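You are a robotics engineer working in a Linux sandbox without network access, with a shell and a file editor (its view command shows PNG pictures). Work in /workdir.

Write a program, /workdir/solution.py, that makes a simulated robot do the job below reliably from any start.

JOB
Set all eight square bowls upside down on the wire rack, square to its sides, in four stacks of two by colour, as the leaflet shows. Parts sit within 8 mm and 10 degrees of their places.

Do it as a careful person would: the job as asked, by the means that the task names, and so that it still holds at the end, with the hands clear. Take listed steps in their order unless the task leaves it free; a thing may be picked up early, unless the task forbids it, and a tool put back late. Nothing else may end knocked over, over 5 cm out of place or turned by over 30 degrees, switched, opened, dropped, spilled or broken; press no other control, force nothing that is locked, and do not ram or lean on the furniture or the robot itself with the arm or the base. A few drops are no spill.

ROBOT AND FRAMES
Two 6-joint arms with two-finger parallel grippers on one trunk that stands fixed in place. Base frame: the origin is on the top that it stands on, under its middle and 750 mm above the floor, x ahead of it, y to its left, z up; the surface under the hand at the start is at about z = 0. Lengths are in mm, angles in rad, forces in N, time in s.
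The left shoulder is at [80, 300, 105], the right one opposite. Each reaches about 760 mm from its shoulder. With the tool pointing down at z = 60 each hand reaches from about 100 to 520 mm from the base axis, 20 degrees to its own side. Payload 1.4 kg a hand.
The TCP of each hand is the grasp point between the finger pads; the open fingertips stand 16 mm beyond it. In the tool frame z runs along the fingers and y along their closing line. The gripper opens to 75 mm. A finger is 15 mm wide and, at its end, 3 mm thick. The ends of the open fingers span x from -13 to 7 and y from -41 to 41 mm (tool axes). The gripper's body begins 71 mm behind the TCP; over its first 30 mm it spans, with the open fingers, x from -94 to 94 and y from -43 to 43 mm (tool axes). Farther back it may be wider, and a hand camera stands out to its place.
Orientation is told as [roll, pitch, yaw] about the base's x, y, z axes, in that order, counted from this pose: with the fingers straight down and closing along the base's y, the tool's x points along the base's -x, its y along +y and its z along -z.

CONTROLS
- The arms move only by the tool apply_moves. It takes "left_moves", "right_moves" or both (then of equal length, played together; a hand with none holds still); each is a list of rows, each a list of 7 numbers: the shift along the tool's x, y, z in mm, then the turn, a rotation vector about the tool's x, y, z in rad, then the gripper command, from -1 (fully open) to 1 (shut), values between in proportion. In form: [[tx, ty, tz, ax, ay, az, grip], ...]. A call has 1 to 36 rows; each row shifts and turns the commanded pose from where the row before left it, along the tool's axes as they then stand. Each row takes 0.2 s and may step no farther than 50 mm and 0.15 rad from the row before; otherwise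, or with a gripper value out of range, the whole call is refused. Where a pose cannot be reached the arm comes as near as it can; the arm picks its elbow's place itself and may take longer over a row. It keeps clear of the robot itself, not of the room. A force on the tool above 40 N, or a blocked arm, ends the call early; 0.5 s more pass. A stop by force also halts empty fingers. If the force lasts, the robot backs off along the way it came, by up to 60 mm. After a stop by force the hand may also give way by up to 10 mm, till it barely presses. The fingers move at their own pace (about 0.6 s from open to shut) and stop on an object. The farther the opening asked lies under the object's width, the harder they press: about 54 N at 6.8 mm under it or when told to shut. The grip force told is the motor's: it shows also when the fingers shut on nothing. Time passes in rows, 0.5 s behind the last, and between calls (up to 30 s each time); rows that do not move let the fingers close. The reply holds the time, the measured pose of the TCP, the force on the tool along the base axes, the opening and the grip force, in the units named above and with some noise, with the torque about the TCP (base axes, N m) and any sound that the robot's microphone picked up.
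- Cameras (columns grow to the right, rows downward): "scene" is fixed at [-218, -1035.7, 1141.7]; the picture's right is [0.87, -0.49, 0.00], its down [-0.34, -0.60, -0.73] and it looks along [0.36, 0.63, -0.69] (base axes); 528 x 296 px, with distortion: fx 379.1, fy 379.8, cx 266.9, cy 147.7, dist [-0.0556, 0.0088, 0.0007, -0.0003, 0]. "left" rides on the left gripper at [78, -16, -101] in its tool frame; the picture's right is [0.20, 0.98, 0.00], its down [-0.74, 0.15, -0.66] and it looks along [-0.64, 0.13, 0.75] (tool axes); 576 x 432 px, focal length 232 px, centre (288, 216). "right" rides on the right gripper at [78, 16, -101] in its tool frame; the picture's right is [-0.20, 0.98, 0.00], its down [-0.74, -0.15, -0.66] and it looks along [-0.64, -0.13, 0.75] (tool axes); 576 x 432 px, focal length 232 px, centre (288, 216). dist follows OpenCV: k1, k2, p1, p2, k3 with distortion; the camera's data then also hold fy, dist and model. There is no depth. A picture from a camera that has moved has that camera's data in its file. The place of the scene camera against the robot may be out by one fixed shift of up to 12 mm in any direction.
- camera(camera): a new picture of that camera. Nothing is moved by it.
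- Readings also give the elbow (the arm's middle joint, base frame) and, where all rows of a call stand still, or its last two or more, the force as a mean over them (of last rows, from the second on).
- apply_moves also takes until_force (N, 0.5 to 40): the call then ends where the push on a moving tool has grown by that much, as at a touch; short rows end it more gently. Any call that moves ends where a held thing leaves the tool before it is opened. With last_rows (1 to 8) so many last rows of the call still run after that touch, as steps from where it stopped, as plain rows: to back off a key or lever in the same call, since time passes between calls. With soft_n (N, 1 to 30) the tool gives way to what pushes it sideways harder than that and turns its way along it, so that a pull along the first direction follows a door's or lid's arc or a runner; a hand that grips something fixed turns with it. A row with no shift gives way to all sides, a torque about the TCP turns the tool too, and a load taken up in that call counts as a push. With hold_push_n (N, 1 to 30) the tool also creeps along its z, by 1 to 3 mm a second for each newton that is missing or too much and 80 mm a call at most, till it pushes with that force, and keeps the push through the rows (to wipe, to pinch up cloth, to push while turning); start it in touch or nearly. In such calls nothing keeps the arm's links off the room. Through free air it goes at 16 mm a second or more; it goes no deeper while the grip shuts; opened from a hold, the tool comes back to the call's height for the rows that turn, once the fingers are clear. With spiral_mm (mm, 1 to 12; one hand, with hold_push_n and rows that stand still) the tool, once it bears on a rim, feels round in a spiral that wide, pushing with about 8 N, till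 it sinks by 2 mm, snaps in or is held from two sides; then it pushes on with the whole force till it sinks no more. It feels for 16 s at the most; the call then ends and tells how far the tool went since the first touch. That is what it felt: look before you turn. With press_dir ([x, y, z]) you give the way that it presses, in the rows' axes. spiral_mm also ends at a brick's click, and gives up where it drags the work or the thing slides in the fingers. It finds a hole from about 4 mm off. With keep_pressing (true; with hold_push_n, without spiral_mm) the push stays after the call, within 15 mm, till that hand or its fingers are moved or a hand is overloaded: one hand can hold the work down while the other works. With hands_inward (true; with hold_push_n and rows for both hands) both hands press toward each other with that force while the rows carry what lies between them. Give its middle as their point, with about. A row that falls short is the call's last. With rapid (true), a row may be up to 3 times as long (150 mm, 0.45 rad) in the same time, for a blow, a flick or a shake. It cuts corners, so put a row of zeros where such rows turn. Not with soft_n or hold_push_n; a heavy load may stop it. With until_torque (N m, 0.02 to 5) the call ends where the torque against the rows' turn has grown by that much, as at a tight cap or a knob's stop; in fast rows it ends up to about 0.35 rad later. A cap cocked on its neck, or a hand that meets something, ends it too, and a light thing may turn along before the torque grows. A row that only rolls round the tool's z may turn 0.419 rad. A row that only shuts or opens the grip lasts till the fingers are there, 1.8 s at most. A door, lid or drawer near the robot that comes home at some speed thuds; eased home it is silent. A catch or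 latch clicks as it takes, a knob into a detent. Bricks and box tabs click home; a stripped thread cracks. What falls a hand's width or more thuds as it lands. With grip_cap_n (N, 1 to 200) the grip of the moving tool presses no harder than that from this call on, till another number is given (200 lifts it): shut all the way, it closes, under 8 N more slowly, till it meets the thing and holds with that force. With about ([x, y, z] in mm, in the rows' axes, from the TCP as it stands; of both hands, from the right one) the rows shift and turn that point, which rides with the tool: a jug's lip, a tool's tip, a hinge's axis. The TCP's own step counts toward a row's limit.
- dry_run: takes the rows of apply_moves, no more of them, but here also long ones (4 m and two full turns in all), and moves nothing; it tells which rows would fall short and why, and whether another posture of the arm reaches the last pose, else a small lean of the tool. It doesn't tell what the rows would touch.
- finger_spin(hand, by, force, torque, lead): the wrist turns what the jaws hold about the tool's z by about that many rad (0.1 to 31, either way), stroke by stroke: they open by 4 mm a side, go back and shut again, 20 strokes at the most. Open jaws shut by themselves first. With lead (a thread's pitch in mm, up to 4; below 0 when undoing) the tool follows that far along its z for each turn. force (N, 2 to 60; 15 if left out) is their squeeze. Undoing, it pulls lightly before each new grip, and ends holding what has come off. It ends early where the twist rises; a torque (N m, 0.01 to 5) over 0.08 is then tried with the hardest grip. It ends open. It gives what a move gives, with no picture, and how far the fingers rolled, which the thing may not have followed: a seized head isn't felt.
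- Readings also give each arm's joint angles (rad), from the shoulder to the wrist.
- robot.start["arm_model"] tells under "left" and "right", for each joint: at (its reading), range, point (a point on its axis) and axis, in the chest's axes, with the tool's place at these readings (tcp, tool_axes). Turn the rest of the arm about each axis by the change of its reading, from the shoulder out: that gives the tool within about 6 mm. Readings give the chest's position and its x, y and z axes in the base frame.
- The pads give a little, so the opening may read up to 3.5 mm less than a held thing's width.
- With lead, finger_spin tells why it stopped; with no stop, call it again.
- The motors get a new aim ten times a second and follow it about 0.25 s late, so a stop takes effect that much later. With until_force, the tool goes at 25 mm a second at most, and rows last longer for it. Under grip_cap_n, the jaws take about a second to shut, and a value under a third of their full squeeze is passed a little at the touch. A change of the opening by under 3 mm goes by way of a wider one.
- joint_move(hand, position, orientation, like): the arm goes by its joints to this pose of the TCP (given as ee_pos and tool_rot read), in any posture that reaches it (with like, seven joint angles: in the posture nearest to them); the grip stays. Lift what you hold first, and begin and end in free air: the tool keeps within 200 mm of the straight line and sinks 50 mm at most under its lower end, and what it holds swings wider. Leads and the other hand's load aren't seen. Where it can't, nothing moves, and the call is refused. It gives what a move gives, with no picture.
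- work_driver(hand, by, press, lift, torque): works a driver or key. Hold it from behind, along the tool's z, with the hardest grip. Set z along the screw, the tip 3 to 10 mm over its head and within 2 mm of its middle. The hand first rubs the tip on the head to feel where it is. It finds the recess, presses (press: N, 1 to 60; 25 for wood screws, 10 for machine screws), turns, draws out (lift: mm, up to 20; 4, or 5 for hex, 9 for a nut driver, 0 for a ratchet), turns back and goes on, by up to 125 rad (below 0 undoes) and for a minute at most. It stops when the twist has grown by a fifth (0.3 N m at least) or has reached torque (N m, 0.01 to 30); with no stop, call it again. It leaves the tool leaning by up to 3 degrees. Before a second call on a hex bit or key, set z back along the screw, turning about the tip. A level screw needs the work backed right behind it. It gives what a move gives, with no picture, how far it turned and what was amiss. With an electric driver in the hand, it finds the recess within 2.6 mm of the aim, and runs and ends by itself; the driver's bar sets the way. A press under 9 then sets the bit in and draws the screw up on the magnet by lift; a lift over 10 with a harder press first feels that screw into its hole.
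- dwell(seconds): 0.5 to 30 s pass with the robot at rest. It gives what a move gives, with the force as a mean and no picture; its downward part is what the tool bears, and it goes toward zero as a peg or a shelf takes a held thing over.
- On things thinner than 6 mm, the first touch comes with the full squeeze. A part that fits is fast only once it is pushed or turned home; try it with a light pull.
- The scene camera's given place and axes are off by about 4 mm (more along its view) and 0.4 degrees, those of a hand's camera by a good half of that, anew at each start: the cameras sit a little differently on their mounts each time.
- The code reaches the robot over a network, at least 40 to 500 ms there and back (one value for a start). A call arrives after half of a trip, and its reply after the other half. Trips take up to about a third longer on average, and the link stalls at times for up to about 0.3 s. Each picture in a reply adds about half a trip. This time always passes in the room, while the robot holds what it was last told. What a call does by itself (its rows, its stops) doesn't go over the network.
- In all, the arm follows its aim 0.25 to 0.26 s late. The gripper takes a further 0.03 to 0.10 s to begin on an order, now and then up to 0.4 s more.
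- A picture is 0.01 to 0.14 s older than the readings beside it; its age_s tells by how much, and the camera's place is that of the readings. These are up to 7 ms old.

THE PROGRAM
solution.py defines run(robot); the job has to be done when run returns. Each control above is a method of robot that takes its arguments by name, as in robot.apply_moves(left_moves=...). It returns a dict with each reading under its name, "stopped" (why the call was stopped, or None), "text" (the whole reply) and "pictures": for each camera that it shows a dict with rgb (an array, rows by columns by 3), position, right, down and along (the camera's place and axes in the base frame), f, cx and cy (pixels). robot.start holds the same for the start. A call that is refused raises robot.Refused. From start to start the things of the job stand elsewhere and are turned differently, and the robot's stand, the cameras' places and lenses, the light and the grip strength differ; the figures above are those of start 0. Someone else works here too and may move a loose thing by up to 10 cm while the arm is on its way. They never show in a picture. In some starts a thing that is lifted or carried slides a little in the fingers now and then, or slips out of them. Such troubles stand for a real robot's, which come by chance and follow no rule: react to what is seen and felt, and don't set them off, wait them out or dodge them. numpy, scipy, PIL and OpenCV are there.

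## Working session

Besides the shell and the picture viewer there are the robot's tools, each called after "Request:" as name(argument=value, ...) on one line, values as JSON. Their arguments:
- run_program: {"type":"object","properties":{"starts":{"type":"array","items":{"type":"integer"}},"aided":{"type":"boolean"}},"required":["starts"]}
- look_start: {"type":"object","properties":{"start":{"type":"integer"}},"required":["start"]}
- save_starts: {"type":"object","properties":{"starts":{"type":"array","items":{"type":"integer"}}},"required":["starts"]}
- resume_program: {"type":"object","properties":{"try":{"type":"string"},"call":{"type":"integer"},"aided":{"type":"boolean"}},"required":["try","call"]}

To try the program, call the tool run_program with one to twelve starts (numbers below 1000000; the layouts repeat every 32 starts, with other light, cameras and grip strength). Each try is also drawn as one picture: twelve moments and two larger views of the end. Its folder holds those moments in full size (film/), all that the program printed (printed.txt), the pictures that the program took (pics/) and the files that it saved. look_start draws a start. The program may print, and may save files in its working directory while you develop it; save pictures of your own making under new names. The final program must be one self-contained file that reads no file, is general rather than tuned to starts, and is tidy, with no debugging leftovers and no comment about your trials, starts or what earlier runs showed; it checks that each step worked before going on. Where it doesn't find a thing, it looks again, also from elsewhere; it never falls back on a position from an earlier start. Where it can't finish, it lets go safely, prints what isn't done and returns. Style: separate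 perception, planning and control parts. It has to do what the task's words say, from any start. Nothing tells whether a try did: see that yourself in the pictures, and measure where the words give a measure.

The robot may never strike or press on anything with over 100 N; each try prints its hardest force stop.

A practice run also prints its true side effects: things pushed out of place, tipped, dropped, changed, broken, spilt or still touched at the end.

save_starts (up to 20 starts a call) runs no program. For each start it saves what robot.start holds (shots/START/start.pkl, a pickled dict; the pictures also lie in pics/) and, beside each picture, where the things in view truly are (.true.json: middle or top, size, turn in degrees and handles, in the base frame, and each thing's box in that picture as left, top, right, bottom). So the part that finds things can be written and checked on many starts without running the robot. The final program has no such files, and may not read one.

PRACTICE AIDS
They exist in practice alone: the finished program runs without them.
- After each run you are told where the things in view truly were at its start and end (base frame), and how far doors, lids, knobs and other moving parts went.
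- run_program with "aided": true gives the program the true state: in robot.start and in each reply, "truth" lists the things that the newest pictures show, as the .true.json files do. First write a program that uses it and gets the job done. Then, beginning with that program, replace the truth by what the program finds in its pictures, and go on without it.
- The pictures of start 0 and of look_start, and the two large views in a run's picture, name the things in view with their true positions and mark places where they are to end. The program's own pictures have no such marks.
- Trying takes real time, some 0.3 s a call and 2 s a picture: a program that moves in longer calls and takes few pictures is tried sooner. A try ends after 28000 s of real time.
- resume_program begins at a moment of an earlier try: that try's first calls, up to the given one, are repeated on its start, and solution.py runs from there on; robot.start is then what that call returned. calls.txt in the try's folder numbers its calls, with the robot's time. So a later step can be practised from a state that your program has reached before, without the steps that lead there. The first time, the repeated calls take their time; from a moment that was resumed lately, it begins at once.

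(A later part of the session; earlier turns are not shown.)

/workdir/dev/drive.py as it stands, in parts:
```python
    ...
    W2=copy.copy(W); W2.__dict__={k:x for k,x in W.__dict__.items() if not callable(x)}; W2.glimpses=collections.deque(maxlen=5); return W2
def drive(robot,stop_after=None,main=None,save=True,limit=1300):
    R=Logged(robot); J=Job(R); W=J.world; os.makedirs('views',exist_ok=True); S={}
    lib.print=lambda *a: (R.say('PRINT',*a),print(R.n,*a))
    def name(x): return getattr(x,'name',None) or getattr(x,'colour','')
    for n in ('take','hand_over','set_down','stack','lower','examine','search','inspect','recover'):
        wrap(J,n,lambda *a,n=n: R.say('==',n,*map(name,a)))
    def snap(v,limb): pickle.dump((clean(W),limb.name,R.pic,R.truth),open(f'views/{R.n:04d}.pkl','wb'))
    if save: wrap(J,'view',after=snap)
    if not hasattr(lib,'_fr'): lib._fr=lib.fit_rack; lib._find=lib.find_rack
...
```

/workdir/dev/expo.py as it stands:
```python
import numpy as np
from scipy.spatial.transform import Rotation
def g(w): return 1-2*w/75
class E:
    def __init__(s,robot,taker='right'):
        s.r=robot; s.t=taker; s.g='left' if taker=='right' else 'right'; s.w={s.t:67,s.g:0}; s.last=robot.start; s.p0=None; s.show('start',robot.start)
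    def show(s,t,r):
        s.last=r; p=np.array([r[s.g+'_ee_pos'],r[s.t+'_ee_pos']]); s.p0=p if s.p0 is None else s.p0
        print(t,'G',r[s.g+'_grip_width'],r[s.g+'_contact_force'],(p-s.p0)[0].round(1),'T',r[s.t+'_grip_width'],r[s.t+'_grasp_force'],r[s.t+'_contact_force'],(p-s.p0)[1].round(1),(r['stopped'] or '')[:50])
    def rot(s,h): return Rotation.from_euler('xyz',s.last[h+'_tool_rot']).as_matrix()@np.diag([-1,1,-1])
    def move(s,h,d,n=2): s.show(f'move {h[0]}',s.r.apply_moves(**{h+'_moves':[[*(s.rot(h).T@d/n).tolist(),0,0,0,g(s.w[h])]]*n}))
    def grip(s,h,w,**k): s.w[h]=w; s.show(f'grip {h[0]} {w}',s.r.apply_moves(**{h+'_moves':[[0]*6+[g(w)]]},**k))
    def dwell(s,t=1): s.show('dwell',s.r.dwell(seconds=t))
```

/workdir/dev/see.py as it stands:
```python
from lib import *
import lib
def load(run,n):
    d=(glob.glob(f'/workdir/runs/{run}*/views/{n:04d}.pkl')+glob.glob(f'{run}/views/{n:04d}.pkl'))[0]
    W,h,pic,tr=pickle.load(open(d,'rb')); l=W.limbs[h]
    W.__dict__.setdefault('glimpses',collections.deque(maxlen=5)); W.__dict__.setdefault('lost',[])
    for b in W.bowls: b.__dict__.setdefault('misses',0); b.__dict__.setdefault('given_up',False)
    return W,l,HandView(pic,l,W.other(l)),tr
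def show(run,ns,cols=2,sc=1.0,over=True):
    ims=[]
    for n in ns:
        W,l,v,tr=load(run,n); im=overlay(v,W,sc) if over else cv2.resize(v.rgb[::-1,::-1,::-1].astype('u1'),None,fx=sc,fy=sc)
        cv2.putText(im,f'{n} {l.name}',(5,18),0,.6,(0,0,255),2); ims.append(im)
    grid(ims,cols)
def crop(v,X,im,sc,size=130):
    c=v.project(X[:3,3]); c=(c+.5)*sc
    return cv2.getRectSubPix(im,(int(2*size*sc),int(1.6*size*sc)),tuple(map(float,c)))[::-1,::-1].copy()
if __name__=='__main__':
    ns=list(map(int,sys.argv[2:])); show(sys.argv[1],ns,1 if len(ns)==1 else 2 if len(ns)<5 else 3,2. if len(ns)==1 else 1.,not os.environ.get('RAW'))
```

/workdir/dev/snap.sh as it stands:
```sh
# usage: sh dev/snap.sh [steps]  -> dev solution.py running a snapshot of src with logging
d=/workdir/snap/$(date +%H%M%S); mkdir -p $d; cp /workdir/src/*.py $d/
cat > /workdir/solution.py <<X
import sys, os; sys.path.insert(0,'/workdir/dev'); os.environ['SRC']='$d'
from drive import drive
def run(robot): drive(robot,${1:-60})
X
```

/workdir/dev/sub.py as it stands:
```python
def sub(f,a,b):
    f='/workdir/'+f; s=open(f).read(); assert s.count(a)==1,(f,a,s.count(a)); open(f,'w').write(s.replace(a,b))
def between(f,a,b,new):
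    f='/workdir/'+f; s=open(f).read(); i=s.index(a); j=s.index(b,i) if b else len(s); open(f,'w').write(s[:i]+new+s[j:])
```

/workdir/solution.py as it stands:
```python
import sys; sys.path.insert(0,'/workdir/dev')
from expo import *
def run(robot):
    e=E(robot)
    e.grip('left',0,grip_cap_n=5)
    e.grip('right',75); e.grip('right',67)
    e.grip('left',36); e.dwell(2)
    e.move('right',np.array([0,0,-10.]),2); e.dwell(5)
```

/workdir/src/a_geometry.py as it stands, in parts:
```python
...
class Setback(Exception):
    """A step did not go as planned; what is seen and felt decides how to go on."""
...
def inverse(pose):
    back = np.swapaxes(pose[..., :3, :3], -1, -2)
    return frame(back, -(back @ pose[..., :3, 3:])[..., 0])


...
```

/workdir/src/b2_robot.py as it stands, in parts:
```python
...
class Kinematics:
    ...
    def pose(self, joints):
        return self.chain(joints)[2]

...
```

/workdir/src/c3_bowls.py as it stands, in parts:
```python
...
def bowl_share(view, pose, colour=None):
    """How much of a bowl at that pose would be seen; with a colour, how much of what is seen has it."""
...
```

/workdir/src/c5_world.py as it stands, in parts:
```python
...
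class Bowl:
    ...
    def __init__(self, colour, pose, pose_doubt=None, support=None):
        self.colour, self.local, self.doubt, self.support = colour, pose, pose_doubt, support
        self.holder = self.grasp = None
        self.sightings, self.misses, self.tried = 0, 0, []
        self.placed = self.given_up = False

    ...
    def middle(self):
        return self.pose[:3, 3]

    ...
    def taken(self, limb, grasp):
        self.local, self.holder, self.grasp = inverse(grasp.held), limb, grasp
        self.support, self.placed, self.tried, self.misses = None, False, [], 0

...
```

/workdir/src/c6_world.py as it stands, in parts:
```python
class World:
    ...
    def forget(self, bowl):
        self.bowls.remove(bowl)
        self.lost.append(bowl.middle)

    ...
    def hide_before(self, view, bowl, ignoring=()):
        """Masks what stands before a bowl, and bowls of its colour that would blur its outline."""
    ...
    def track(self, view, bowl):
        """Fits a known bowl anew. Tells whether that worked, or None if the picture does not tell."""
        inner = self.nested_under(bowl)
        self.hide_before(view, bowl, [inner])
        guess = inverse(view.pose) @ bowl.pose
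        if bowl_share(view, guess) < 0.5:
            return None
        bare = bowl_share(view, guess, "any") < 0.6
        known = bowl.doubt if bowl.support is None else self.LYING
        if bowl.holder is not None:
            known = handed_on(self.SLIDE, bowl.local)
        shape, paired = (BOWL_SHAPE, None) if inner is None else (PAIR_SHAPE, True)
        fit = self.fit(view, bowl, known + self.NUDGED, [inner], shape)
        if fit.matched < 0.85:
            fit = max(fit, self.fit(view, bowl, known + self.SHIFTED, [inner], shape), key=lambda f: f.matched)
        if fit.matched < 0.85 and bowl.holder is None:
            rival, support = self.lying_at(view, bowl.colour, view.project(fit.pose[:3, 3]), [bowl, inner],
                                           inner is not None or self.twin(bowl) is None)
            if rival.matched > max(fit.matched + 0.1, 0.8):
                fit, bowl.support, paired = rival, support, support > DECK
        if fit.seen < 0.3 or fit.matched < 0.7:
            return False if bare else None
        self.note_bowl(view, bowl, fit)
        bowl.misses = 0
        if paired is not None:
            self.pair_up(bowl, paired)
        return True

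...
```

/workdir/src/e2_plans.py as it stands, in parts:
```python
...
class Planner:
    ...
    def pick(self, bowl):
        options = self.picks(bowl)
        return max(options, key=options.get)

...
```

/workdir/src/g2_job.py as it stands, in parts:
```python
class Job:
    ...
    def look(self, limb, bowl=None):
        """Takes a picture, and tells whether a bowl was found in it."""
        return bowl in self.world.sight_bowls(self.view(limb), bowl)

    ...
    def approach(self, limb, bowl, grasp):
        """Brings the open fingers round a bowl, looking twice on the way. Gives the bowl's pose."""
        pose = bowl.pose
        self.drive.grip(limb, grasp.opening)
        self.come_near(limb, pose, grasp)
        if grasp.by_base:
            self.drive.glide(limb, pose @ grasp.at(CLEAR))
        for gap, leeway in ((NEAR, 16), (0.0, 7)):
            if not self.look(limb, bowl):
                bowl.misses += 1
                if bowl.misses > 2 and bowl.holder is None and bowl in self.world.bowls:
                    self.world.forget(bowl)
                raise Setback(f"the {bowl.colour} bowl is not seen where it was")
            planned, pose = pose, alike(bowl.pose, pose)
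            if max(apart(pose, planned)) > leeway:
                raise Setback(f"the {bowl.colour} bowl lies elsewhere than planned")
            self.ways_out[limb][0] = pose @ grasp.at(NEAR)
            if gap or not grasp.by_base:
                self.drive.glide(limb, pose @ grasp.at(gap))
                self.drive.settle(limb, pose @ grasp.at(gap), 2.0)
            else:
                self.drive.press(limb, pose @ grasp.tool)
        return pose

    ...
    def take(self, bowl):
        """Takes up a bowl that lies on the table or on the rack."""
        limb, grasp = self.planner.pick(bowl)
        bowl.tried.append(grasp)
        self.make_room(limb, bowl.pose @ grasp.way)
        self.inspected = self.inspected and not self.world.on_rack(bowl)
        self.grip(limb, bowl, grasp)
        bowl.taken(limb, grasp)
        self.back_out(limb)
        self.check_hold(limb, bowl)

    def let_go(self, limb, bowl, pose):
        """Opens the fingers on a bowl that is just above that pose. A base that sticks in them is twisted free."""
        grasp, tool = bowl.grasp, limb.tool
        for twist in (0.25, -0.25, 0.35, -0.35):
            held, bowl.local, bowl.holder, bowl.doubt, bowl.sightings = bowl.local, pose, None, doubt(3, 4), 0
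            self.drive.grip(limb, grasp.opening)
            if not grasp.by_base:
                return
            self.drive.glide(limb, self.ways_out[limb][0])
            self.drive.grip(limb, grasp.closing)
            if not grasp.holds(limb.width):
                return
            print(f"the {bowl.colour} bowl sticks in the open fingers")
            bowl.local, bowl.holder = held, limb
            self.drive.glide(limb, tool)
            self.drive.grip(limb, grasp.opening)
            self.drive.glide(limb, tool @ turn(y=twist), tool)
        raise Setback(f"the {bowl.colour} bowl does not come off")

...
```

```bash
cd /workdir/dev; head -30 /tmp/m0.txt | cut -c1-150; grep route /tmp/mock0/trace.txt | head -20; cat mock.py | head -90
```

```text
113 the green bowl has slipped from the left hand
113 stopped (left hand): the held thing left
126 the green bowl is not seen where it was
134 the green bowl is not seen where it was
142 the green bowl is not seen where it was
150 the green bowl is not seen where it was
160 the green bowl is not seen where it was
168 the green bowl is not seen where it was
176 the green bowl is not seen where it was
184 the green bowl is not seen where it was
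192 the green bowl is not seen where it was
200 the green bowl is not seen where it was
208 the green bowl is not seen where it was
216 the green bowl is not seen where it was
226 the green bowl is not seen where it was
234 the green bowl is not seen where it was
242 the green bowl is not seen where it was
250 the green bowl is not seen where it was
258 the green bowl is not seen where it was
266 the green bowl is not seen where it was
274 the green bowl is not seen where it was
282 the green bowl is not seen where it was
290 the green bowl is not seen where it was
298 the green bowl is not seen where it was
308 the green bowl is not seen where it was
349 the yellow bowl has slipped from the right hand
349 stopped (right hand): the held thing left
352 not done: the lower blue bowl is not in its place
352 not done: the lower green bowl is not in its place
352 not done: the lower yellow bowl is not in its place
"""crude offline robot for logic tests"""
from lib import *
RGB={'pink':(215,125,125),'yellow':(215,170,50),'green':(95,190,40),'blue':(70,135,190)}
class Mock:
    class Refused(Exception): pass
    def __init__(s,i,seed=0,trouble=0.0):
        s.rng=np.random.default_rng(seed+i); st=shot(i); s.trouble=trouble
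        s.told={h:Kinematics(st,h) for h in HANDS}
        s.true={h:s.told[h].corrected(Calibration.ARM*s.rng.standard_normal(18)*np.r_[.3,.3,.3,1,1,1,[.6]*12]) for h in HANDS}
        s.q={h:Limb(st,h).joints for h in HANDS}; s.cmd=dict(s.q); s.w={h:75. for h in HANDS}; s.g={h:75. for h in HANDS}
        s.mount={h:Limb(st,h).told_mount for h in HANDS}
        t=truth(i); cols=['yellow']*2+['pink']*2+['green']*2+['blue']*2
        s.rack=shift(*[x for x in t if 'rack' in x['name']][0]['centre'][:2])
        s.bowls=[dict(c=c,pose=resting(*x['centre'][:2],0,np.radians(x['yaw']),True),by={}) for c,x in zip(cols,[x for x in t if 'square' in x['name']])]
        s.time=0; s.calls=0; s.pics=0; s.least=99; s.events=[]
        s.start=dict(st); s.start.update(s.reply()); s.start['pictures']={h:s.picture(h) for h in HANDS}
    def tool(s,h): return s.true[h].pose(s.q[h])
    def reply(s,stopped=None):
        r=dict(stopped=stopped,text=stopped or "",clock=s.time,left_grasp_force=0,right_grasp_force=0,left_contact_force=[0,0,0],right_contact_force=[0,0,0])
        for h in HANDS:
            p=s.told[h].pose(s.q[h]); r[h+'_ee_pos']=p[:3,3]; r[h+'_tool_rot']=Rotation.from_matrix(p[:3,:3]@TOOL_DOWN).as_euler('xyz'); r[h+'_grip_width']=s.w[h]; r[h+'_joint angles']=[0]*7
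        return r
    def picture(s,h):
        eye=inverse(s.tool(h)@s.mount[h]); items=[]; K=2
        def px(p): return np.round(((p[:,:2]/p[:,2:]*232+[288,216])*K-.5).clip(-9000,9000)*8).astype(np.int32)
        def body(p,c):
            p=carry(eye,p); d=np.linalg.norm(p.mean(0)); p=p[p[:,2]>10]
            if len(p)>2: items.append((d,cv2.convexHull(px(p)),c))
        for b in s.bowls: body(carry(b['pose'],BOWL_SHAPE),RGB[b['c']])
        for bar in RACK_BARS:
            ax=np.argmax(bar[1]-bar[0]); m=np.linspace(bar[0,ax],bar[1,ax],6)
            for a,b in zip(m,m[1:]):
                c=bar.copy(); c[:,ax]=a,b; body(carry(s.rack,lattice(*c.T)),(120,120,120))
        for a,b in RACK_WIRES:
            m=np.linspace(a,b,4)
            for u,v in zip(m,m[1:]):
                n=len(items); body(carry(s.rack,np.vstack([u+lattice(*[(-1,1)]*3),v+lattice(*[(-1,1)]*3)])),(130,130,130))
                if len(items)>n: items[-1]=(items[-1][0]+70,)+items[-1][1:]
        for g in HANDS:
            for p in hand_bodies(s.w[g]): body(carry(s.tool(g),p),(30,30,30))
        im=np.full((432*K,576*K,3),190,np.uint8)
        for d,hull,c in sorted(items,key=lambda x:-x[0]): cv2.fillConvexPoly(im,hull,c,shift=3)
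        im=cv2.resize(im,(576,432),interpolation=cv2.INTER_AREA); P=s.told[h].pose(s.q[h])@s.mount[h]
        return dict(rgb=im,f=232.,cx=288.,cy=216.,position=P[:3,3],right=P[:3,0],down=P[:3,1],along=P[:3,2])
    def camera(s,camera): s.pics+=1; return dict(pictures={camera:s.picture(camera)})
    def joint_move(s,hand,position,orientation,like):
        s.calls+=1; s.time+=.8; s.cmd[hand]=s.told[hand].joints(frame(Rotation.from_euler('xyz',orientation).as_matrix()@TOOL_DOWN,position)); return s.reply()
    def fall(s,b,scatter=0):
        p=b['pose']; up=p[2,2]>0; xy=p[:2,3]+scatter*s.rng.standard_normal(2); e=p[:2,np.argmin(abs(p[2,:2]))]; yaw=np.arctan2(e[1],e[0])
        if scatter>10: up=s.rng.random()<.5
        for _ in range(200):
            loc=carry(inverse(s.rack),[*xy,0])[:2]; sup=DECK if (abs(loc)<RACK_HALF-[0,20]).all() and p[2,3]>DECK else 0.
            near=[o for o in s.bowls if o is not b and abs(o['pose'][2,3]-22-sup)<15 and np.abs(carry(inverse(o['pose']),[*xy,0])[:2]).max()<92]
            if near and np.linalg.norm(near[0]['pose'][:2,3]-xy)<12 and (near[0]['pose'][2,2]>0)==up: b['pose']=shift(z=10)@near[0]['pose']; return
            if not near and (sup or (abs(loc)>RACK_HALF+50).any() or not scatter): break
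            if not scatter: s.events.append('set on other'); break
            xy=xy+8*s.rng.standard_normal(2)
        if not scatter and abs(p[2,3]-22-sup-3)>5: s.events.append(f'release height {p[2,3]-22-sup:.1f}')
        b['pose']=resting(*xy,sup,yaw,up)
    def apply_moves(s,grip_cap_n=None,rapid=False,**k):
        s.calls+=1; s.time+=.5; assert len({len(r) for r in k.values()})==1 and all(1<=len(r)<=36 for r in k.values())
        for h,row in [(n[:-6],r) for rs in zip(*k.values()) for n,r in zip(k,rs)]:
            row=np.array(row); s.time+=.2/len(k)
            if not (np.linalg.norm(row[:3])<=50*(1+2*rapid) and np.linalg.norm(row[3:6])<=.15*(1+2*rapid)): raise s.Refused(f'row {row}')
            c=s.told[h].joints(stepped(s.told[h].pose(s.cmd[h]),row[:6]))
            if s.told[h].slack(c)<-.001: s.events.append('out of reach'); return s.reply('out of reach')
            s.cmd[h]=c; play=np.array([4,5,11,10,8,5])*1e-3; before=s.tool(h); s.q[h]=np.clip(s.q[h],c-play,c+play); T=s.tool(h)
            g=37.5*(1-row[6]); held=[b for b in s.bowls if h in b['by']]
            for b in held:
                b['pose']=T@b['by'][h]
                if s.rng.random()<s.trouble*apart(before,T)[0]/3000 and len(b['by'])==1:
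                    if s.rng.random()<.5:
                        b['by'][h]=turn(y=s.rng.normal(0,.1))@shift(s.rng.normal(0,2),0,0)@b['by'][h]; s.events.append('slide')
                    else:
                        b['by']={}; s.fall(b,5 if T[2,3]<100 or s.rng.random()<.4 else 40); s.w[h]=g; s.events.append('drop'); return s.reply(f'stopped ({h} hand): the held thing left')
            if g>s.g[h]+1:
                s.w[h]=g
                for b in held:
                    del b['by'][h]
                    if not b['by']: s.fall(b)
            elif g<s.g[h]-1:
                s.w[h]=g
                for b in s.bowls:
                    L=inverse(b['pose'])@T; tip=carry(L,[4,0,15])
                    if g<10 and 38<np.abs(L[:2,3]).max()<51 and 8<L[2,3]<28: b['by'][h]=inverse(L); s.w[h]=3.6
                    if 55<g<70 and np.hypot(*tip[:2])<9 and -11<tip[2]<2:
                        b['by'][h]=inverse(shift(0,0,-9-tip[2])@L); s.w[h]=73.1; s.events.append(('cup',tip.round(1))) if abs(tip[2]+5.5)>4.5 else 0
            s.g[h]=g
            m,r=s.true[h].balls(s.q[h],hand_balls(h,s.w[h])); o=OTHER[h]; m2,r2=s.true[o].balls(s.q[o],hand_balls(o,s.w[o]))
            gs=[rack_distance(m,s.rack)-r,ball_distance(m,m2,r2)-r,m[:,2]-r,*[bowl_distance(m[:21],b['pose'])-r[:21] for b in s.bowls if not b['by']]]
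```

```bash
cd /workdir/dev; awk '$1>=113 && $1<=136' /tmp/mock0/trace.txt | cut -c1-170; python - <<'X'
from see import *
show('/tmp/mock0',[126,134])
W,l,v,tr=load('/tmp/mock0',126); b=max([b for b in W.bowls if b.colour=='green'],key=lambda b:b.middle[2]); W.hide_before(v,b); g=inverse(v.pose)@b.pose; print(bowl_share(v,g),g[:3,3],b.pose.round(2))
X
```

```text
113  172.2 !! apply_moves 0.0 36.0 stopped (left hand): the held thing left []
113  172.2 PRINT the green bowl has slipped from the left hand
113  172.2 PRINT stopped (left hand): the held thing left
113  172.2 == recover
114  172.9   grip left 36.0 36.0 0 [0, 0, 0] 0.7s other 36.0
114  172.9 == inspect
117  176.8   rack left True 0.226 seen 0.42 [ 0.1 -0.1  0.1 -0.1 -0.  -0. ] [379.14 -40.22   0.  ]
117  176.8   trk left pink True m 1.00 s 0.56 n1  149.4
117  176.8   trk left blue True m 1.00 s 1.00 n1  149.4
117  176.8   trk left green True m 1.00 s 0.54 n1  0.0
120  180.7   rack right True 0.244 seen 0.51 [ 0.1  0.1 -0.2 -0.1  0.1  0. ] [379.16 -40.15   0.  ]
120  180.7   trk right blue True m 1.00 s 0.91 n1  149.4
120  180.7   trk right pink True m 1.00 s 1.00 n1  149.4
120  180.7   trk right green True m 1.00 s 0.61 n1  0.0
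120  180.7 == search
123  185.9   rack left True 0.204 seen 0.59 [ 0.  -0.  -0.1 -0.1 -0.1 -0. ] [379.23 -40.19   0.  ]
123  185.9   trk left pink True m 1.00 s 1.00 n1  149.4
123  185.9   trk left blue True m 1.00 s 1.00 n1  149.4
123  185.9   trk left yellow True m 1.00 s 0.97 n1  0.0
123  185.9   trk left green True m 0.94 s 0.42 n1  0.0
123  185.9   new left green m 1.00 s 0.64  149.4
123  185.9 == take green
126  193.1 PRINT the green bowl is not seen where it was
126  193.1 == recover
127  193.8 == inspect
129  195.7   rack right True 0.211 seen 0.64 [-0.2 -0.6 -0.2 -0.2 -0.  -0. ] [379.28 -40.16   0.  ]
129  195.7   trk right blue True m 1.00 s 0.89 n1  149.4
129  195.7   trk right pink True m 1.00 s 1.00 n1  149.4
129  195.7   trk right green True m 1.00 s 0.50 n1  149.4
129  195.7   trk right green True m 1.00 s 0.54 n1  0.0
129  195.7   trk right yellow True m 1.00 s 0.98 n1  0.0
131  198.4   rack left True 0.262 seen 0.53 [ 0.2  0.5  0.4  0.  -0.  -0.1] [379.28 -40.21   0.  ]
131  198.4   trk left pink True m 1.00 s 0.80 n1  149.4
131  198.4   trk left blue True m 1.00 s 0.99 n1  149.4
131  198.4   trk left yellow True m 1.00 s 0.61 n1  0.0
131  198.4 == take green
134  203.0 PRINT the green bowl is not seen where it was
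134  203.0 == recover
135  203.7 == inspectTraceback (most recent call last):
  File "<stdin>", line 2, in <module>
  File "/workdir/dev/see.py", line 12, in show
    W,l,v,tr=load(run,n); im=overlay(v,W,sc) if over else cv2.resize(v.rgb[::-1,::-1,::-1].astype('u1'),None,fx=sc,fy=sc)
             ~~~~^^^^^^^
  File "/workdir/dev/see.py", line 4, in load
    d=(glob.glob(f'/workdir/runs/{run}*/views/{n:04d}.pkl')+glob.glob(f'{run}/views/{n:04d}.pkl'))[0]
      ~~~~~~~~~~~~~~~~~~~~~~~~~~~~~~~~~~~~~~~~~~~~~~~~~~~~~~~~~~~~~~~~~~~~~~~~~~~~~~~~~~~~~~~~~~~~^^^
IndexError: list index out of range
```

View /tmp/a.png

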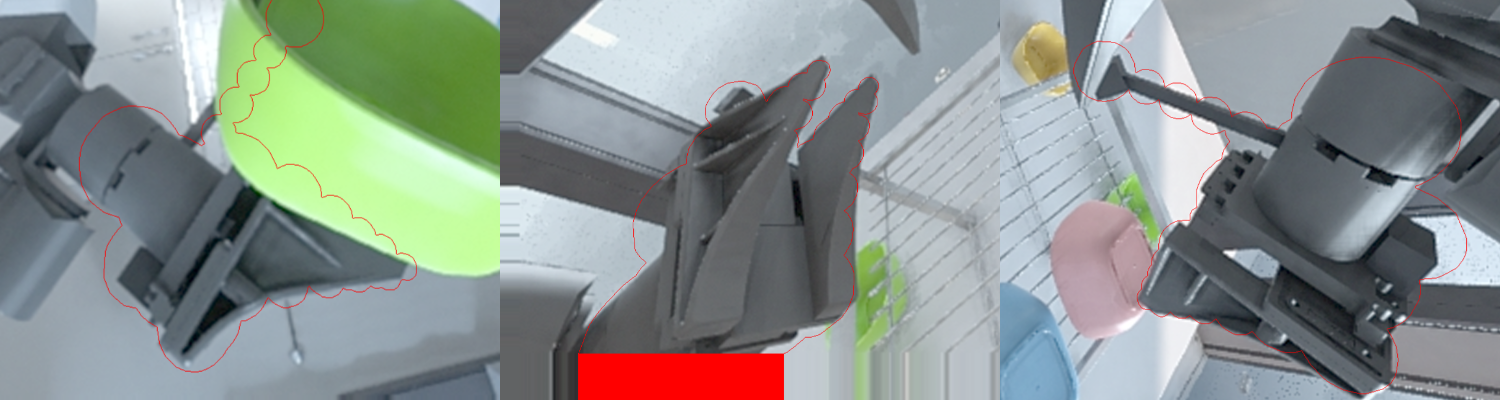

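```bash
cd /workdir/dev; tail -12 mock.py | cut -c1-220; sed -i 's/save=False/save=bool(os.environ.get("SAVE"))/' mock.py; SAVE=1 V=1 TR=1 SEED=0 STEPS=12 python mock.py 0 | tail -1; python - <<'X'
from see import *
show('/tmp/mock0',[126,134])
W,l,v,tr=load('/tmp/mock0',126); b=max([b for b in W.bowls if b.colour=='green'],key=lambda b:b.middle[2]); W.hide_before(v,b); g=inverse(v.pose)@b.pose; print(bowl_share(v,g),g[:3,3],b.pose.round(2))
X
```

```text
        for c in STACKS:
            for k,b in enumerate(sorted([b for b in s.bowls if b['c']==c],key=lambda b:b['pose'][2,3])):
                P=s.rack@resting(*STACKS[c],DECK+10*k,0,False); out.append(apart(P,alike(b['pose'],P)))
        return np.array(out).max(0).round(1)
if __name__=='__main__':
    import lib; lib.EDGE_LOSS=-.25
    from drive import drive
    tr=float(os.environ.get('TR',0))
    for i in map(int,sys.argv[1:]):
        d=f'/tmp/mock{i}'; os.system(f'rm -rf {d}; mkdir -p {d}'); os.chdir(d)
        m=Mock(i,int(os.environ.get('SEED',0)),tr); t=time.time(); drive(m,int(os.environ.get('STEPS',0)),save=bool(os.environ.get('SAVE')))
        print('==',i,m.verdict(),f'robot {m.time:.0f}s calls {m.calls} pics {m.pics} cpu {time.time()-t:.0f} least {m.least:.1f}',m.events,flush=True)
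== 0 [532.5 180. ] robot 206s calls 94 pics 42 cpu 31 least 6.8 ['drop']
0.4666666666666667 [  24.794 -108.359  150.782] [[  1.     0.01  -0.   469.74]
 [ -0.01   1.    -0.    12.71]
 [  0.     0.     1.   171.63]
 [  0.     0.     0.     1.  ]]
```

View /tmp/a.png

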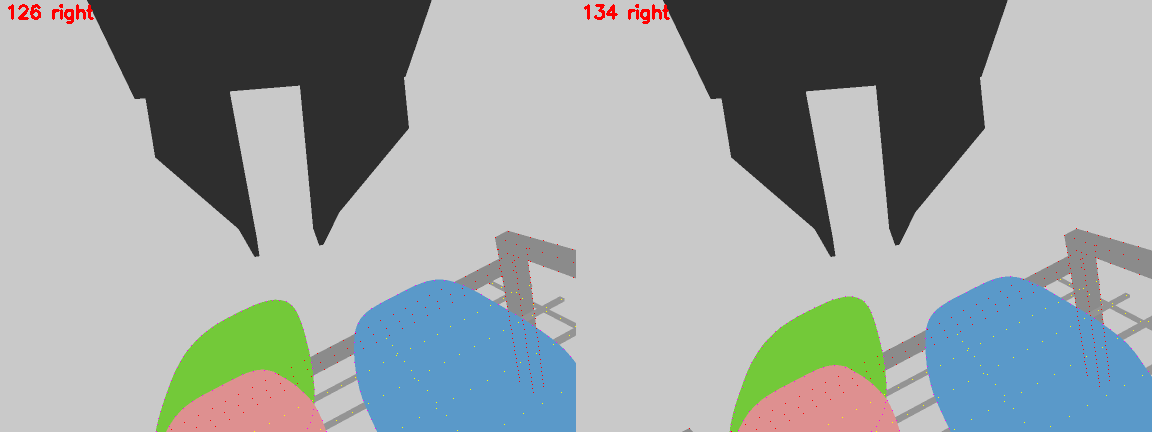

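```bash
cd /workdir/dev; python - <<'X'
from sub import *
between('src/g2_job.py','''            if not self.look(limb, bowl):
                bowl.misses''','''            planned, pose = pose''','''            seen = self.look(limb, bowl)
            if bowl not in self.world.bowls or not (seen or gap or len(bowl.tried) > 2):
                raise Setback(f"the {bowl.colour} bowl is not seen where it was")
''')
sub('src/g2_job.py','''        limb, grasp = self.planner.pick(bowl)
        bowl.tried.append(grasp)
''','''        if len(bowl.tried) > 5:
            self.world.forget(bowl)
            raise Setback(f"the {bowl.colour} bowl has to be found anew")
        limb, grasp = self.planner.pick(bowl)
        bowl.tried.append(grasp)
''')
sub('src/g2_job.py','''        grasp, tool = bowl.grasp, limb.tool
''','''        grasp, tool, bowl.tried = bowl.grasp, limb.tool, []
''')
sub('src/c5_world.py','self.sightings, self.misses, self.tried = 0, 0, []','self.sightings, self.tried = 0, []')
sub('src/c5_world.py','self.support, self.placed, self.tried, self.misses = None, False, [], 0','self.support, self.placed, self.tried = None, False, []')
sub('src/c6_world.py','        bowl.misses = 0\n','')
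X
cat > build.py <<'X'
import glob
parts=[open(f).read().strip('\n') for f in sorted(glob.glob('/workdir/src/*.py'))]
open('/workdir/solution.py','w').write('\n\n\n'.join(parts)+'\n')
X
(V=1 TR=1 SEED=0 STEPS=60 timeout 500 python mock.py 0 > /tmp/m0.txt 2>&1 &  V=1 TR=1 SEED=1 STEPS=60 timeout 500 python mock.py 7 > /tmp/m7.txt 2>&1; wait); cut -c1-200 /tmp/m0.txt | tail -25; cut -c1-200 /tmp/m7.txt | tail; grep -h route /tmp/mock[07]/trace.txt | head -20
```

```text
113 the green bowl has slipped from the left hand
113 stopped (left hand): the held thing left
128 the green bowl is not seen where it was
138 the green bowl is not seen where it was
253 the blue bowl has slipped from the left hand
253 stopped (left hand): the held thing left
333 the pink bowl has slipped from the right hand
333 stopped (right hand): the held thing left
355 neither hand can take the pink bowl
442 not done: the upper pink bowl is not in its place
== 0 [161.5 180. ] robot 678s calls 307 pics 135 cpu 96 least 5.3 ['drop', 'slide', 'drop', 'drop']
339 all eight bowls are in their places
== 7 [2.1 0.2] robot 503s calls 242 pics 97 cpu 81 least 6.9 ['slide', 'slide']
```

```bash
cd /workdir; sed -i 's/limit=1300/limit=1500/' dev/drive.py; sh dev/snap.sh 200
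```

```text
(no output)
```

Request:
run_program(starts=[6,3,8,9,10,11,12,13], aided=true)

```text
start 6: the program ran to its end; ended at 918 s after 605 calls; force stops 0; side effects: none; picture: runs/035_start6/film.png
truly, at the start (base frame, mm): square bowl middle [276.0, 212.0, 22.0], turned -72.0 degrees; square bowl middle [433.0, -455.0, 22.0], turned -70.0 degrees; square bowl middle [261.0, 415.0, 22.0], turned -10.0 degrees; square bowl middle [374.0, -318.0, 22.0], turned 17.0 degrees; square bowl middle [479.0, 248.0, 22.0], turned -78.0 degrees; square bowl middle [172.0, -186.0, 22.0], turned -42.0 degrees; square bowl middle [466.0, 430.0, 22.0], turned 179.0 degrees; square bowl middle [291.0, -480.0, 22.0], turned 1.0 degrees; bowl leaflet middle [618.0, -416.0, 133.0], turned -90.0 degrees; wire rack middle [383.0, -38.0, 86.0], turned -90.0 degrees
truly, at the end (base frame, mm): square bowl middle [335.0, 26.0, 181.0], turned 180.0 degrees; square bowl middle [335.0, 26.0, 171.0], turned 90.0 degrees; square bowl middle [431.0, 24.0, 181.0], turned 180.0 degrees; square bowl middle [431.0, 24.0, 171.0], turned 180.0 degrees; square bowl middle [334.0, -91.0, 171.0], turned -90.0 degrees; square bowl middle [334.0, -91.0, 181.0], turned -90.0 degrees; square bowl middle [432.0, -89.0, 171.0], turned 89.0 degrees; square bowl middle [432.0, -89.0, 181.0], turned -91.0 degrees; wire rack middle [383.0, -38.0, 86.0], turned -90.0 degrees; bowl leaflet middle [618.0, -416.0, 133.0], turned -90.0 degrees
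68 stopped in row 1 (right hand): the held thing left the tool; the commanded pose is now the measured one
93 stopped in row 1 (right hand): the held thing left the tool; the commanded pose is now the measured one
193 stopped in row 1 (right hand): the held thing left the tool; the commanded pose is now the measured one
262 stopped in row 1 (left hand): the held thing left the tool; the commanded pose is now the measured one
272 the yellow bowl has slid in the fingers
413 stopped in row 1 (left hand): the held thing left the tool; the commanded pose is now the measured one
439 stopped in row 1 (left hand): the held thing left the tool; the commanded pose is now the measured one
450 the right arm did not follow
454 the right arm did not follow
605 all eight bowls are in their places

start 3: the program ran to its end; ended at 901 s after 494 calls; force stops 0; side effects: pink bowl on the floor; picture: runs/035_start3/film.png
truly, at the start (base frame, mm): square bowl middle [291.0, 226.0, 22.0], turned -66.0 degrees; square bowl middle [427.0, -412.0, 22.0], turned 176.0 degrees; square bowl middle [285.0, 358.0, 22.0], turned -97.0 degrees; square bowl middle [406.0, -285.0, 22.0], turned 98.0 degrees; square bowl middle [553.0, 216.0, 22.0], turned -128.0 degrees; square bowl middle [221.0, -328.0, 22.0], turned 37.0 degrees; square bowl middle [466.0, 503.0, 22.0], turned -1.0 degrees; square bowl middle [269.0, -539.0, 22.0], turned 37.0 degrees; wire rack middle [383.0, -38.0, 86.0], turned -90.0 degrees; bowl leaflet middle [616.0, -468.0, 133.0], turned -91.0 degrees
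truly, at the end (base frame, mm): square bowl middle [335.0, 22.0, 181.0], turned 0.0 degrees; square bowl middle [335.0, 22.0, 171.0], turned -180.0 degrees; square bowl middle [433.0, 20.0, 171.0], turned -90.0 degrees; square bowl middle [334.0, -92.0, 171.0], turned -1.0 degrees; square bowl middle [334.0, -92.0, 181.0], turned 89.0 degrees; square bowl middle [431.0, -95.0, 171.0], turned -89.0 degrees; square bowl middle [431.0, -95.0, 181.0], turned -89.0 degrees; wire rack middle [383.0, -38.0, 86.0], turned -90.0 degrees; bowl leaflet middle [616.0, -468.0, 133.0], turned -91.0 degrees
265 the pink bowl is not seen where it was
317 the pink bowl has slipped from the left hand
317 stopped in row 14 (left hand): the held thing left the tool; the commanded pose is now the measured one
494 not done: the upper pink bowl is not in its place

start 8: the program ran to its end; ended at 1230 s after 629 calls; force stops 0; side effects: none; picture: runs/035_start8/film.png
truly, at the start (base frame, mm): square bowl middle [224.0, 224.0, 22.0], turned 17.0 degrees; square bowl middle [428.0, -418.0, 22.0], turned -82.0 degrees; square bowl middle [248.0, 363.0, 22.0], turned -63.0 degrees; square bowl middle [442.0, -292.0, 22.0], turned -90.0 degrees; square bowl middle [476.0, 268.0, 22.0], turned 139.0 degrees; square bowl middle [296.0, -319.0, 22.0], turned -10.0 degrees; square bowl middle [408.0, 484.0, 22.0], turned 87.0 degrees; square bowl middle [265.0, -451.0, 22.0], turned -69.0 degrees; bowl leaflet middle [608.0, -379.0, 133.0], turned -90.0 degrees; wire rack middle [383.0, -38.0, 86.0], turned -90.0 degrees
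truly, at the end (base frame, mm): square bowl middle [333.0, 26.0, 181.0], turned -176.0 degrees; square bowl middle [333.0, 26.0, 171.0], turned 94.0 degrees; square bowl middle [431.0, 24.0, 171.0], turned -90.0 degrees; square bowl middle [333.0, -90.0, 171.0], turned 91.0 degrees; square bowl middle [333.0, -90.0, 181.0], turned -179.0 degrees; square bowl middle [432.0, -94.0, 171.0], turned 179.0 degrees; square bowl middle [432.0, -94.0, 181.0], turned 89.0 degrees; wire rack middle [382.0, -38.0, 86.0], turned -90.0 degrees; bowl leaflet middle [608.0, -379.0, 133.0], turned -90.0 degrees
268 a move was refused: it found no way there; nothing moved
269 the right arm did not follow
276 the right arm did not follow
332 the pink bowl lies elsewhere than planned
404 the pink bowl has slipped from the left hand
404 stopped in row 11 (left hand): the held thing left the tool; the commanded pose is now the measured one
503 stopped in row 1 (right hand): the held thing left the tool; the commanded pose is now the measured one
557 a move was refused: it found no way there; nothing moved
559 a move was refused: it found no way there; nothing moved
561 a move was refused: it found no way there; nothing moved
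564 a move was refused: it found no way there; nothing moved
565 the right arm did not follow
567 a move was refused: it found no way there; nothing moved
572 the right arm did not follow
574 a move was refused: it found no way there; nothing moved
612 what is on the rack has shifted
629 not done: the upper pink bowl is not in its place

start 9: the program ran to its end; ended at 1049 s after 640 calls; force stops 0; side effects: none; picture: runs/035_start9/film.png
truly, at the start (base frame, mm): square bowl middle [231.0, 223.0, 22.0], turned -140.0 degrees; square bowl middle [390.0, -504.0, 22.0], turned -89.0 degrees; square bowl middle [225.0, 392.0, 22.0], turned 27.0 degrees; square bowl middle [395.0, -289.0, 22.0], turned -8.0 degrees; square bowl middle [506.0, 251.0, 22.0], turned 168.0 degrees; square bowl middle [263.0, -316.0, 22.0], turned 168.0 degrees; square bowl middle [370.0, 353.0, 22.0], turned 169.0 degrees; square bowl middle [217.0, -518.0, 22.0], turned -117.0 degrees; bowl leaflet middle [613.0, -428.0, 133.0], turned -89.0 degrees; wire rack middle [383.0, -38.0, 86.0], turned -90.0 degrees
truly, at the end (base frame, mm): square bowl middle [334.0, 24.0, 171.0], turned 2.0 degrees; square bowl middle [334.0, 24.0, 181.0], turned 92.0 degrees; square bowl middle [433.0, 27.0, 181.0], turned -179.0 degrees; square bowl middle [433.0, 27.0, 171.0], turned -179.0 degrees; square bowl middle [335.0, -91.0, 171.0], turned 91.0 degrees; square bowl middle [335.0, -91.0, 181.0], turned 91.0 degrees; square bowl middle [433.0, -91.0, 171.0], turned 89.0 degrees; square bowl middle [433.0, -91.0, 181.0], turned -1.0 degrees; wire rack middle [384.0, -38.0, 86.0], turned -90.0 degrees; bowl leaflet middle [613.0, -428.0, 133.0], turned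 -89.0 degrees
165 the yellow bowl is not seen where it was
432 the yellow bowl has slipped from the left hand
432 stopped in row 15 (left hand): the held thing left the tool; the commanded pose is now the measured one
480 the yellow bowl has slipped from the left hand
480 stopped in row 17 (left hand): the held thing left the tool; the commanded pose is now the measured one
640 all eight bowls are in their places

start 10: the program ran to its end; ended at 928 s after 437 calls; force stops 0; side effects: none; picture: runs/035_start10/film.png
truly, at the start (base frame, mm): square bowl middle [237.0, 217.0, 22.0], turned -112.0 degrees; square bowl middle [425.0, -536.0, 22.0], turned -166.0 degrees; square bowl middle [318.0, 422.0, 22.0], turned 83.0 degrees; square bowl middle [411.0, -304.0, 22.0], turned -86.0 degrees; square bowl middle [466.0, 225.0, 22.0], turned 119.0 degrees; square bowl middle [264.0, -278.0, 22.0], turned -171.0 degrees; square bowl middle [489.0, 400.0, 22.0], turned 104.0 degrees; square bowl middle [258.0, -498.0, 22.0], turned -151.0 degrees; bowl leaflet middle [613.0, -342.0, 133.0], turned -87.0 degrees; wire rack middle [383.0, -38.0, 86.0], turned -90.0 degrees; cream tray middle [320.0, 199.0, -284.0], turned -90.0 degrees; infuser middle [210.0, 264.0, -263.0], turned -90.0 degrees; grey tray middle [320.0, -431.0, -284.0], turned -90.0 degrees; bamboo tea tray middle [320.0, -116.0, -274.0], turned -90.0 degrees
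truly, at the end (base frame, mm): square bowl middle [334.0, 25.0, 181.0], turned -90.0 degrees; square bowl middle [334.0, 25.0, 171.0], turned 180.0 degrees; square bowl middle [431.0, 24.0, 181.0], turned -93.0 degrees; square bowl middle [431.0, 24.0, 171.0], turned 177.0 degrees; square bowl middle [335.0, -93.0, 171.0], turned -180.0 degrees; square bowl middle [335.0, -93.0, 181.0], turned -90.0 degrees; square bowl middle [433.0, -91.0, 171.0], turned -179.0 degrees; square bowl middle [433.0, -91.0, 181.0], turned 91.0 degrees; wire rack middle [383.0, -38.0, 86.0], turned -90.0 degrees; bowl leaflet middle [613.0, -342.0, 133.0], turned -87.0 degrees
67 stopped in row 1 (right hand): the held thing left the tool; the commanded pose is now the measured one
70 a move was refused: it found no way there; nothing moved
437 all eight bowls are in their places

start 11: the program ran to its end; ended at 706 s after 383 calls; force stops 0; side effects: none; picture: runs/035_start11/film.png
truly, at the start (base frame, mm): square bowl middle [241.0, 236.0, 22.0], turned 40.0 degrees; square bowl middle [404.0, -538.0, 22.0], turned -115.0 degrees; square bowl middle [231.0, 423.0, 22.0], turned -93.0 degrees; square bowl middle [432.0, -295.0, 22.0], turned -88.0 degrees; square bowl middle [498.0, 234.0, 22.0], turned 56.0 degrees; square bowl middle [277.0, -298.0, 22.0], turned -111.0 degrees; square bowl middle [426.0, 495.0, 22.0], turned 92.0 degrees; square bowl middle [232.0, -447.0, 22.0], turned -105.0 degrees; bowl leaflet middle [611.0, -441.0, 133.0], turned -93.0 degrees; wire rack middle [383.0, -38.0, 86.0], turned -90.0 degrees
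truly, at the end (base frame, mm): square bowl middle [337.0, 25.0, 181.0], turned 178.0 degrees; square bowl middle [337.0, 25.0, 171.0], turned 88.0 degrees; square bowl middle [433.0, 23.0, 181.0], turned 176.0 degrees; square bowl middle [433.0, 23.0, 171.0], turned 176.0 degrees; square bowl middle [335.0, -93.0, 171.0], turned 179.0 degrees; square bowl middle [335.0, -93.0, 181.0], turned -1.0 degrees; square bowl middle [432.0, -96.0, 171.0], turned 179.0 degrees; square bowl middle [432.0, -96.0, 181.0], turned 179.0 degrees; wire rack middle [384.0, -38.0, 86.0], turned -90.0 degrees; bowl leaflet middle [611.0, -441.0, 133.0], turned -93.0 degrees
229 the pink bowl lies elsewhere than planned
383 all eight bowls are in their places

start 12: the program ran to its end; ended at 800 s after 396 calls; force stops 0; side effects: none; picture: runs/035_start12/film.png
truly, at the start (base frame, mm): square bowl middle [277.0, 228.0, 22.0], turned -72.0 degrees; square bowl middle [394.0, -457.0, 22.0], turned -98.0 degrees; square bowl middle [221.0, 420.0, 22.0], turned -30.0 degrees; square bowl middle [421.0, -294.0, 22.0], turned -91.0 degrees; square bowl middle [470.0, 313.0, 22.0], turned 85.0 degrees; square bowl middle [231.0, -290.0, 22.0], turned -67.0 degrees; square bowl middle [471.0, 500.0, 22.0], turned -96.0 degrees; square bowl middle [235.0, -482.0, 22.0], turned 180.0 degrees; bowl leaflet middle [611.0, -434.0, 133.0], turned -91.0 degrees; wire rack middle [383.0, -38.0, 86.0], turned -90.0 degrees
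truly, at the end (base frame, mm): square bowl middle [335.0, 23.0, 181.0], turned -179.0 degrees; square bowl middle [335.0, 23.0, 171.0], turned 91.0 degrees; square bowl middle [433.0, 23.0, 182.0], turned -180.0 degrees; square bowl middle [433.0, 24.0, 171.0], turned -90.0 degrees; square bowl middle [335.0, -92.0, 171.0], turned 180.0 degrees; square bowl middle [335.0, -92.0, 181.0], turned 180.0 degrees; square bowl middle [432.0, -93.0, 171.0], turned -2.0 degrees; square bowl middle [432.0, -93.0, 181.0], turned 88.0 degrees; wire rack middle [383.0, -38.0, 86.0], turned -90.0 degrees; bowl leaflet middle [611.0, -434.0, 133.0], turned -91.0 degrees
130 the green bowl has slid in the fingers
396 all eight bowls are in their places

start 13: the program ran to its end; ended at 923 s after 463 calls; force stops 0; side effects: none; picture: runs/035_start13/film.png
truly, at the start (base frame, mm): square bowl middle [293.0, 202.0, 22.0], turned -84.0 degrees; square bowl middle [366.0, -505.0, 22.0], turned 87.0 degrees; square bowl middle [214.0, 338.0, 22.0], turned 179.0 degrees; square bowl middle [380.0, -280.0, 22.0], turned -2.0 degrees; square bowl middle [419.0, 246.0, 22.0], turned 163.0 degrees; square bowl middle [265.0, -302.0, 22.0], turned -88.0 degrees; square bowl middle [450.0, 402.0, 22.0], turned -99.0 degrees; square bowl middle [229.0, -501.0, 22.0], turned 42.0 degrees; bowl leaflet middle [614.0, -400.0, 133.0], turned -89.0 degrees; wire rack middle [383.0, -38.0, 86.0], turned -90.0 degrees
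truly, at the end (base frame, mm): square bowl middle [366.0, -505.0, 22.0], turned 87.0 degrees; square bowl middle [432.0, 23.0, 181.0], turned -2.0 degrees; square bowl middle [432.0, 23.0, 171.0], turned 88.0 degrees; square bowl middle [334.0, -94.0, 171.0], turned 0.0 degrees; square bowl middle [319.0, -53.0, 191.0], turned -157.0 degrees; square bowl middle [431.0, -92.0, 171.0], turned 2.0 degrees; square bowl middle [431.0, -92.0, 181.0], turned 92.0 degrees; wire rack middle [383.0, -38.0, 86.0], turned -90.0 degrees; bowl leaflet middle [614.0, -400.0, 133.0], turned -89.0 degrees
164 the yellow bowl has slid in the fingers
168 the yellow bowl has slipped from the left hand
168 stopped in row 12 (left hand): the held thing left the tool; the commanded pose is now the measured one
194 the yellow bowl lies elsewhere than planned
213 the yellow bowl has slid in the fingers
259 the blue bowl has slid in the fingers
385 the green bowl has slipped from the right hand
385 stopped in row 10 (right hand): the held thing left the tool; the commanded pose is now the measured one
427 the green bowl is not seen where it was
439 the green bowl is not seen where it was
450 the green bowl is not seen where it was
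462 neither hand can take the green bowl
463 not done: the lower yellow bowl is not in its place
463 not done: the upper green bowl is not in its place
463 not done: the upper yellow bowl is not in its place
```

```bash
cd /workdir; cat dev/ho.py | head -30; for s in 3 8 9 13; do echo "--- $s"; grep -B7 -A12 "has slipped" runs/035_start$s/trace.txt | grep -E "plan|grip .* (67|6).0|!!|new |== (take|stack|hand)|relax" | cut -c1-140; done
```

```text
import sys,re,glob
for d in sorted(glob.glob('/workdir/runs/'+sys.argv[1]+'*/trace.txt')):
    print(d[14:-10]); L=open(d).read().split('\n')
    for i,l in enumerate(L):
        if '== hand_over' not in l: continue
        j=next((k for k in range(i+1,len(L)) if re.search('== (inspect|recover|take|set_down)',L[k])),len(L)); B=L[i:j]; t=' '.join(B)
        g=[x for x in B if re.search(r'grip \w+ 67',x)]; p=[k for k,x in enumerate(B) if ' part ' in x]; pre=B[:p[0]] if p else B; post=B[p[0]:] if p else []
        g=[x.split()[5] for x in pre if re.search(r'grip \w+ 67',x)]; f=[re.search(r'\[.*\]',x)[0] for x in pre if re.search(r'grip \w+ 67',x)]
        ih=lambda X:[re.search(r"inhand', (\[.*?\])",x)[1] for x in X if 'inhand' in x]
        er=[re.search(r'err (\[.*?\])',x)[1] for x in pre if 'inhand' in x and 'err' in x]
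        st=re.search(r'stopped in row (\d+)',t); pl=re.search(r'tilt (\d+)',t)
        print(l.split()[0],l.split()[4][0],l.split()[5][:2],pl and pl[1],g,f[-1:] and f[-1],'err',er[-1:] and er[-1],'->',f'DROP row {st[1]}' if st else (post[0].split()[4],(ih(post) or [''])[0]) if post else 'none')
--- 3
313  549.5   grip left 67.0 72.9 49.7 [1.8, -3.1, 4.1] 0.9s other 35.8
314  550.8   relax left 72.9 49.4 [-2.1, 4.2, -3.1]
316  552.9 == stack left pink
317  557.1 !! apply_moves 67.1 35.8 stopped in row 14 (left hand): the held thing left the tool; the comma ['heard: thud']
318  558.0 !! apply_moves 75.2 35.8 None ['heard: thud']
--- 8
400  783.1   grip left 67.0 73.3 52.2 [1.4, -0.5, 5.5] 1.2s other 35.8
401  784.5   relax left 73.3 52.0 [-0.8, -1.3, -1.0]
403  786.5 == stack left pink
404  790.6 !! apply_moves 66.8 35.8 stopped in row 11 (left hand): the held thing left the tool; the comma ['heard: thud']
405  791.8 !! apply_moves 75.2 35.8 None ['heard: thud']
--- 9
428  726.0   grip left 67.0 73.4 53.7 [0.4, -4.2, 3.0] 1.0s other 35.7
429  727.2   relax left 73.4 53.1 [-1.6, -0.5, 0.0]
431  728.9 == stack left yellow
432  733.1 !! apply_moves 69.5 35.7 stopped in row 15 (left hand): the held thing left the tool; the comma ['heard: thud']
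476  793.9   grip left 67.0 73.1 54.7 [-3.8, 2.9, 0.1] 0.9s other 35.7
477  795.1   relax left 73.1 55.3 [2.6, -5.4, 4.9]
479  797.0 == stack left yellow
480  802.5 !! apply_moves 67.0 35.7 stopped in row 17 (left hand): the held thing left the tool; the comma ['heard: thud']
484  807.4   new right yellow m 1.00 s 0.88  149.4
--- 13
166  331.2 == stack left yellow
168  338.8 !! apply_moves 66.4 35.7 stopped in row 12 (left hand): the held thing left the tool; the comma ['heard: thud']
172  344.8   new right yellow m 0.99 s 0.57 est [-71.3  65.7 171.6] tilt 0 err [-0.3  0.7 -0.4] ttilt 3 149.4
382  746.5   grip right 67.0 73.3 50.3 [0.0, -0.5, 0.2] 1.2s other 2.5
383  747.8   relax right 73.3 50.1 [4.3, -0.7, 1.7]
384  749.3   grip left 6.0 6.4 0.1 [0.2, 1.4, 1.2] 1.5s other 73.3
385  752.0 !! apply_moves 35.3 66.8 stopped in row 10 (right hand): the held thing left the tool; the comm []
```

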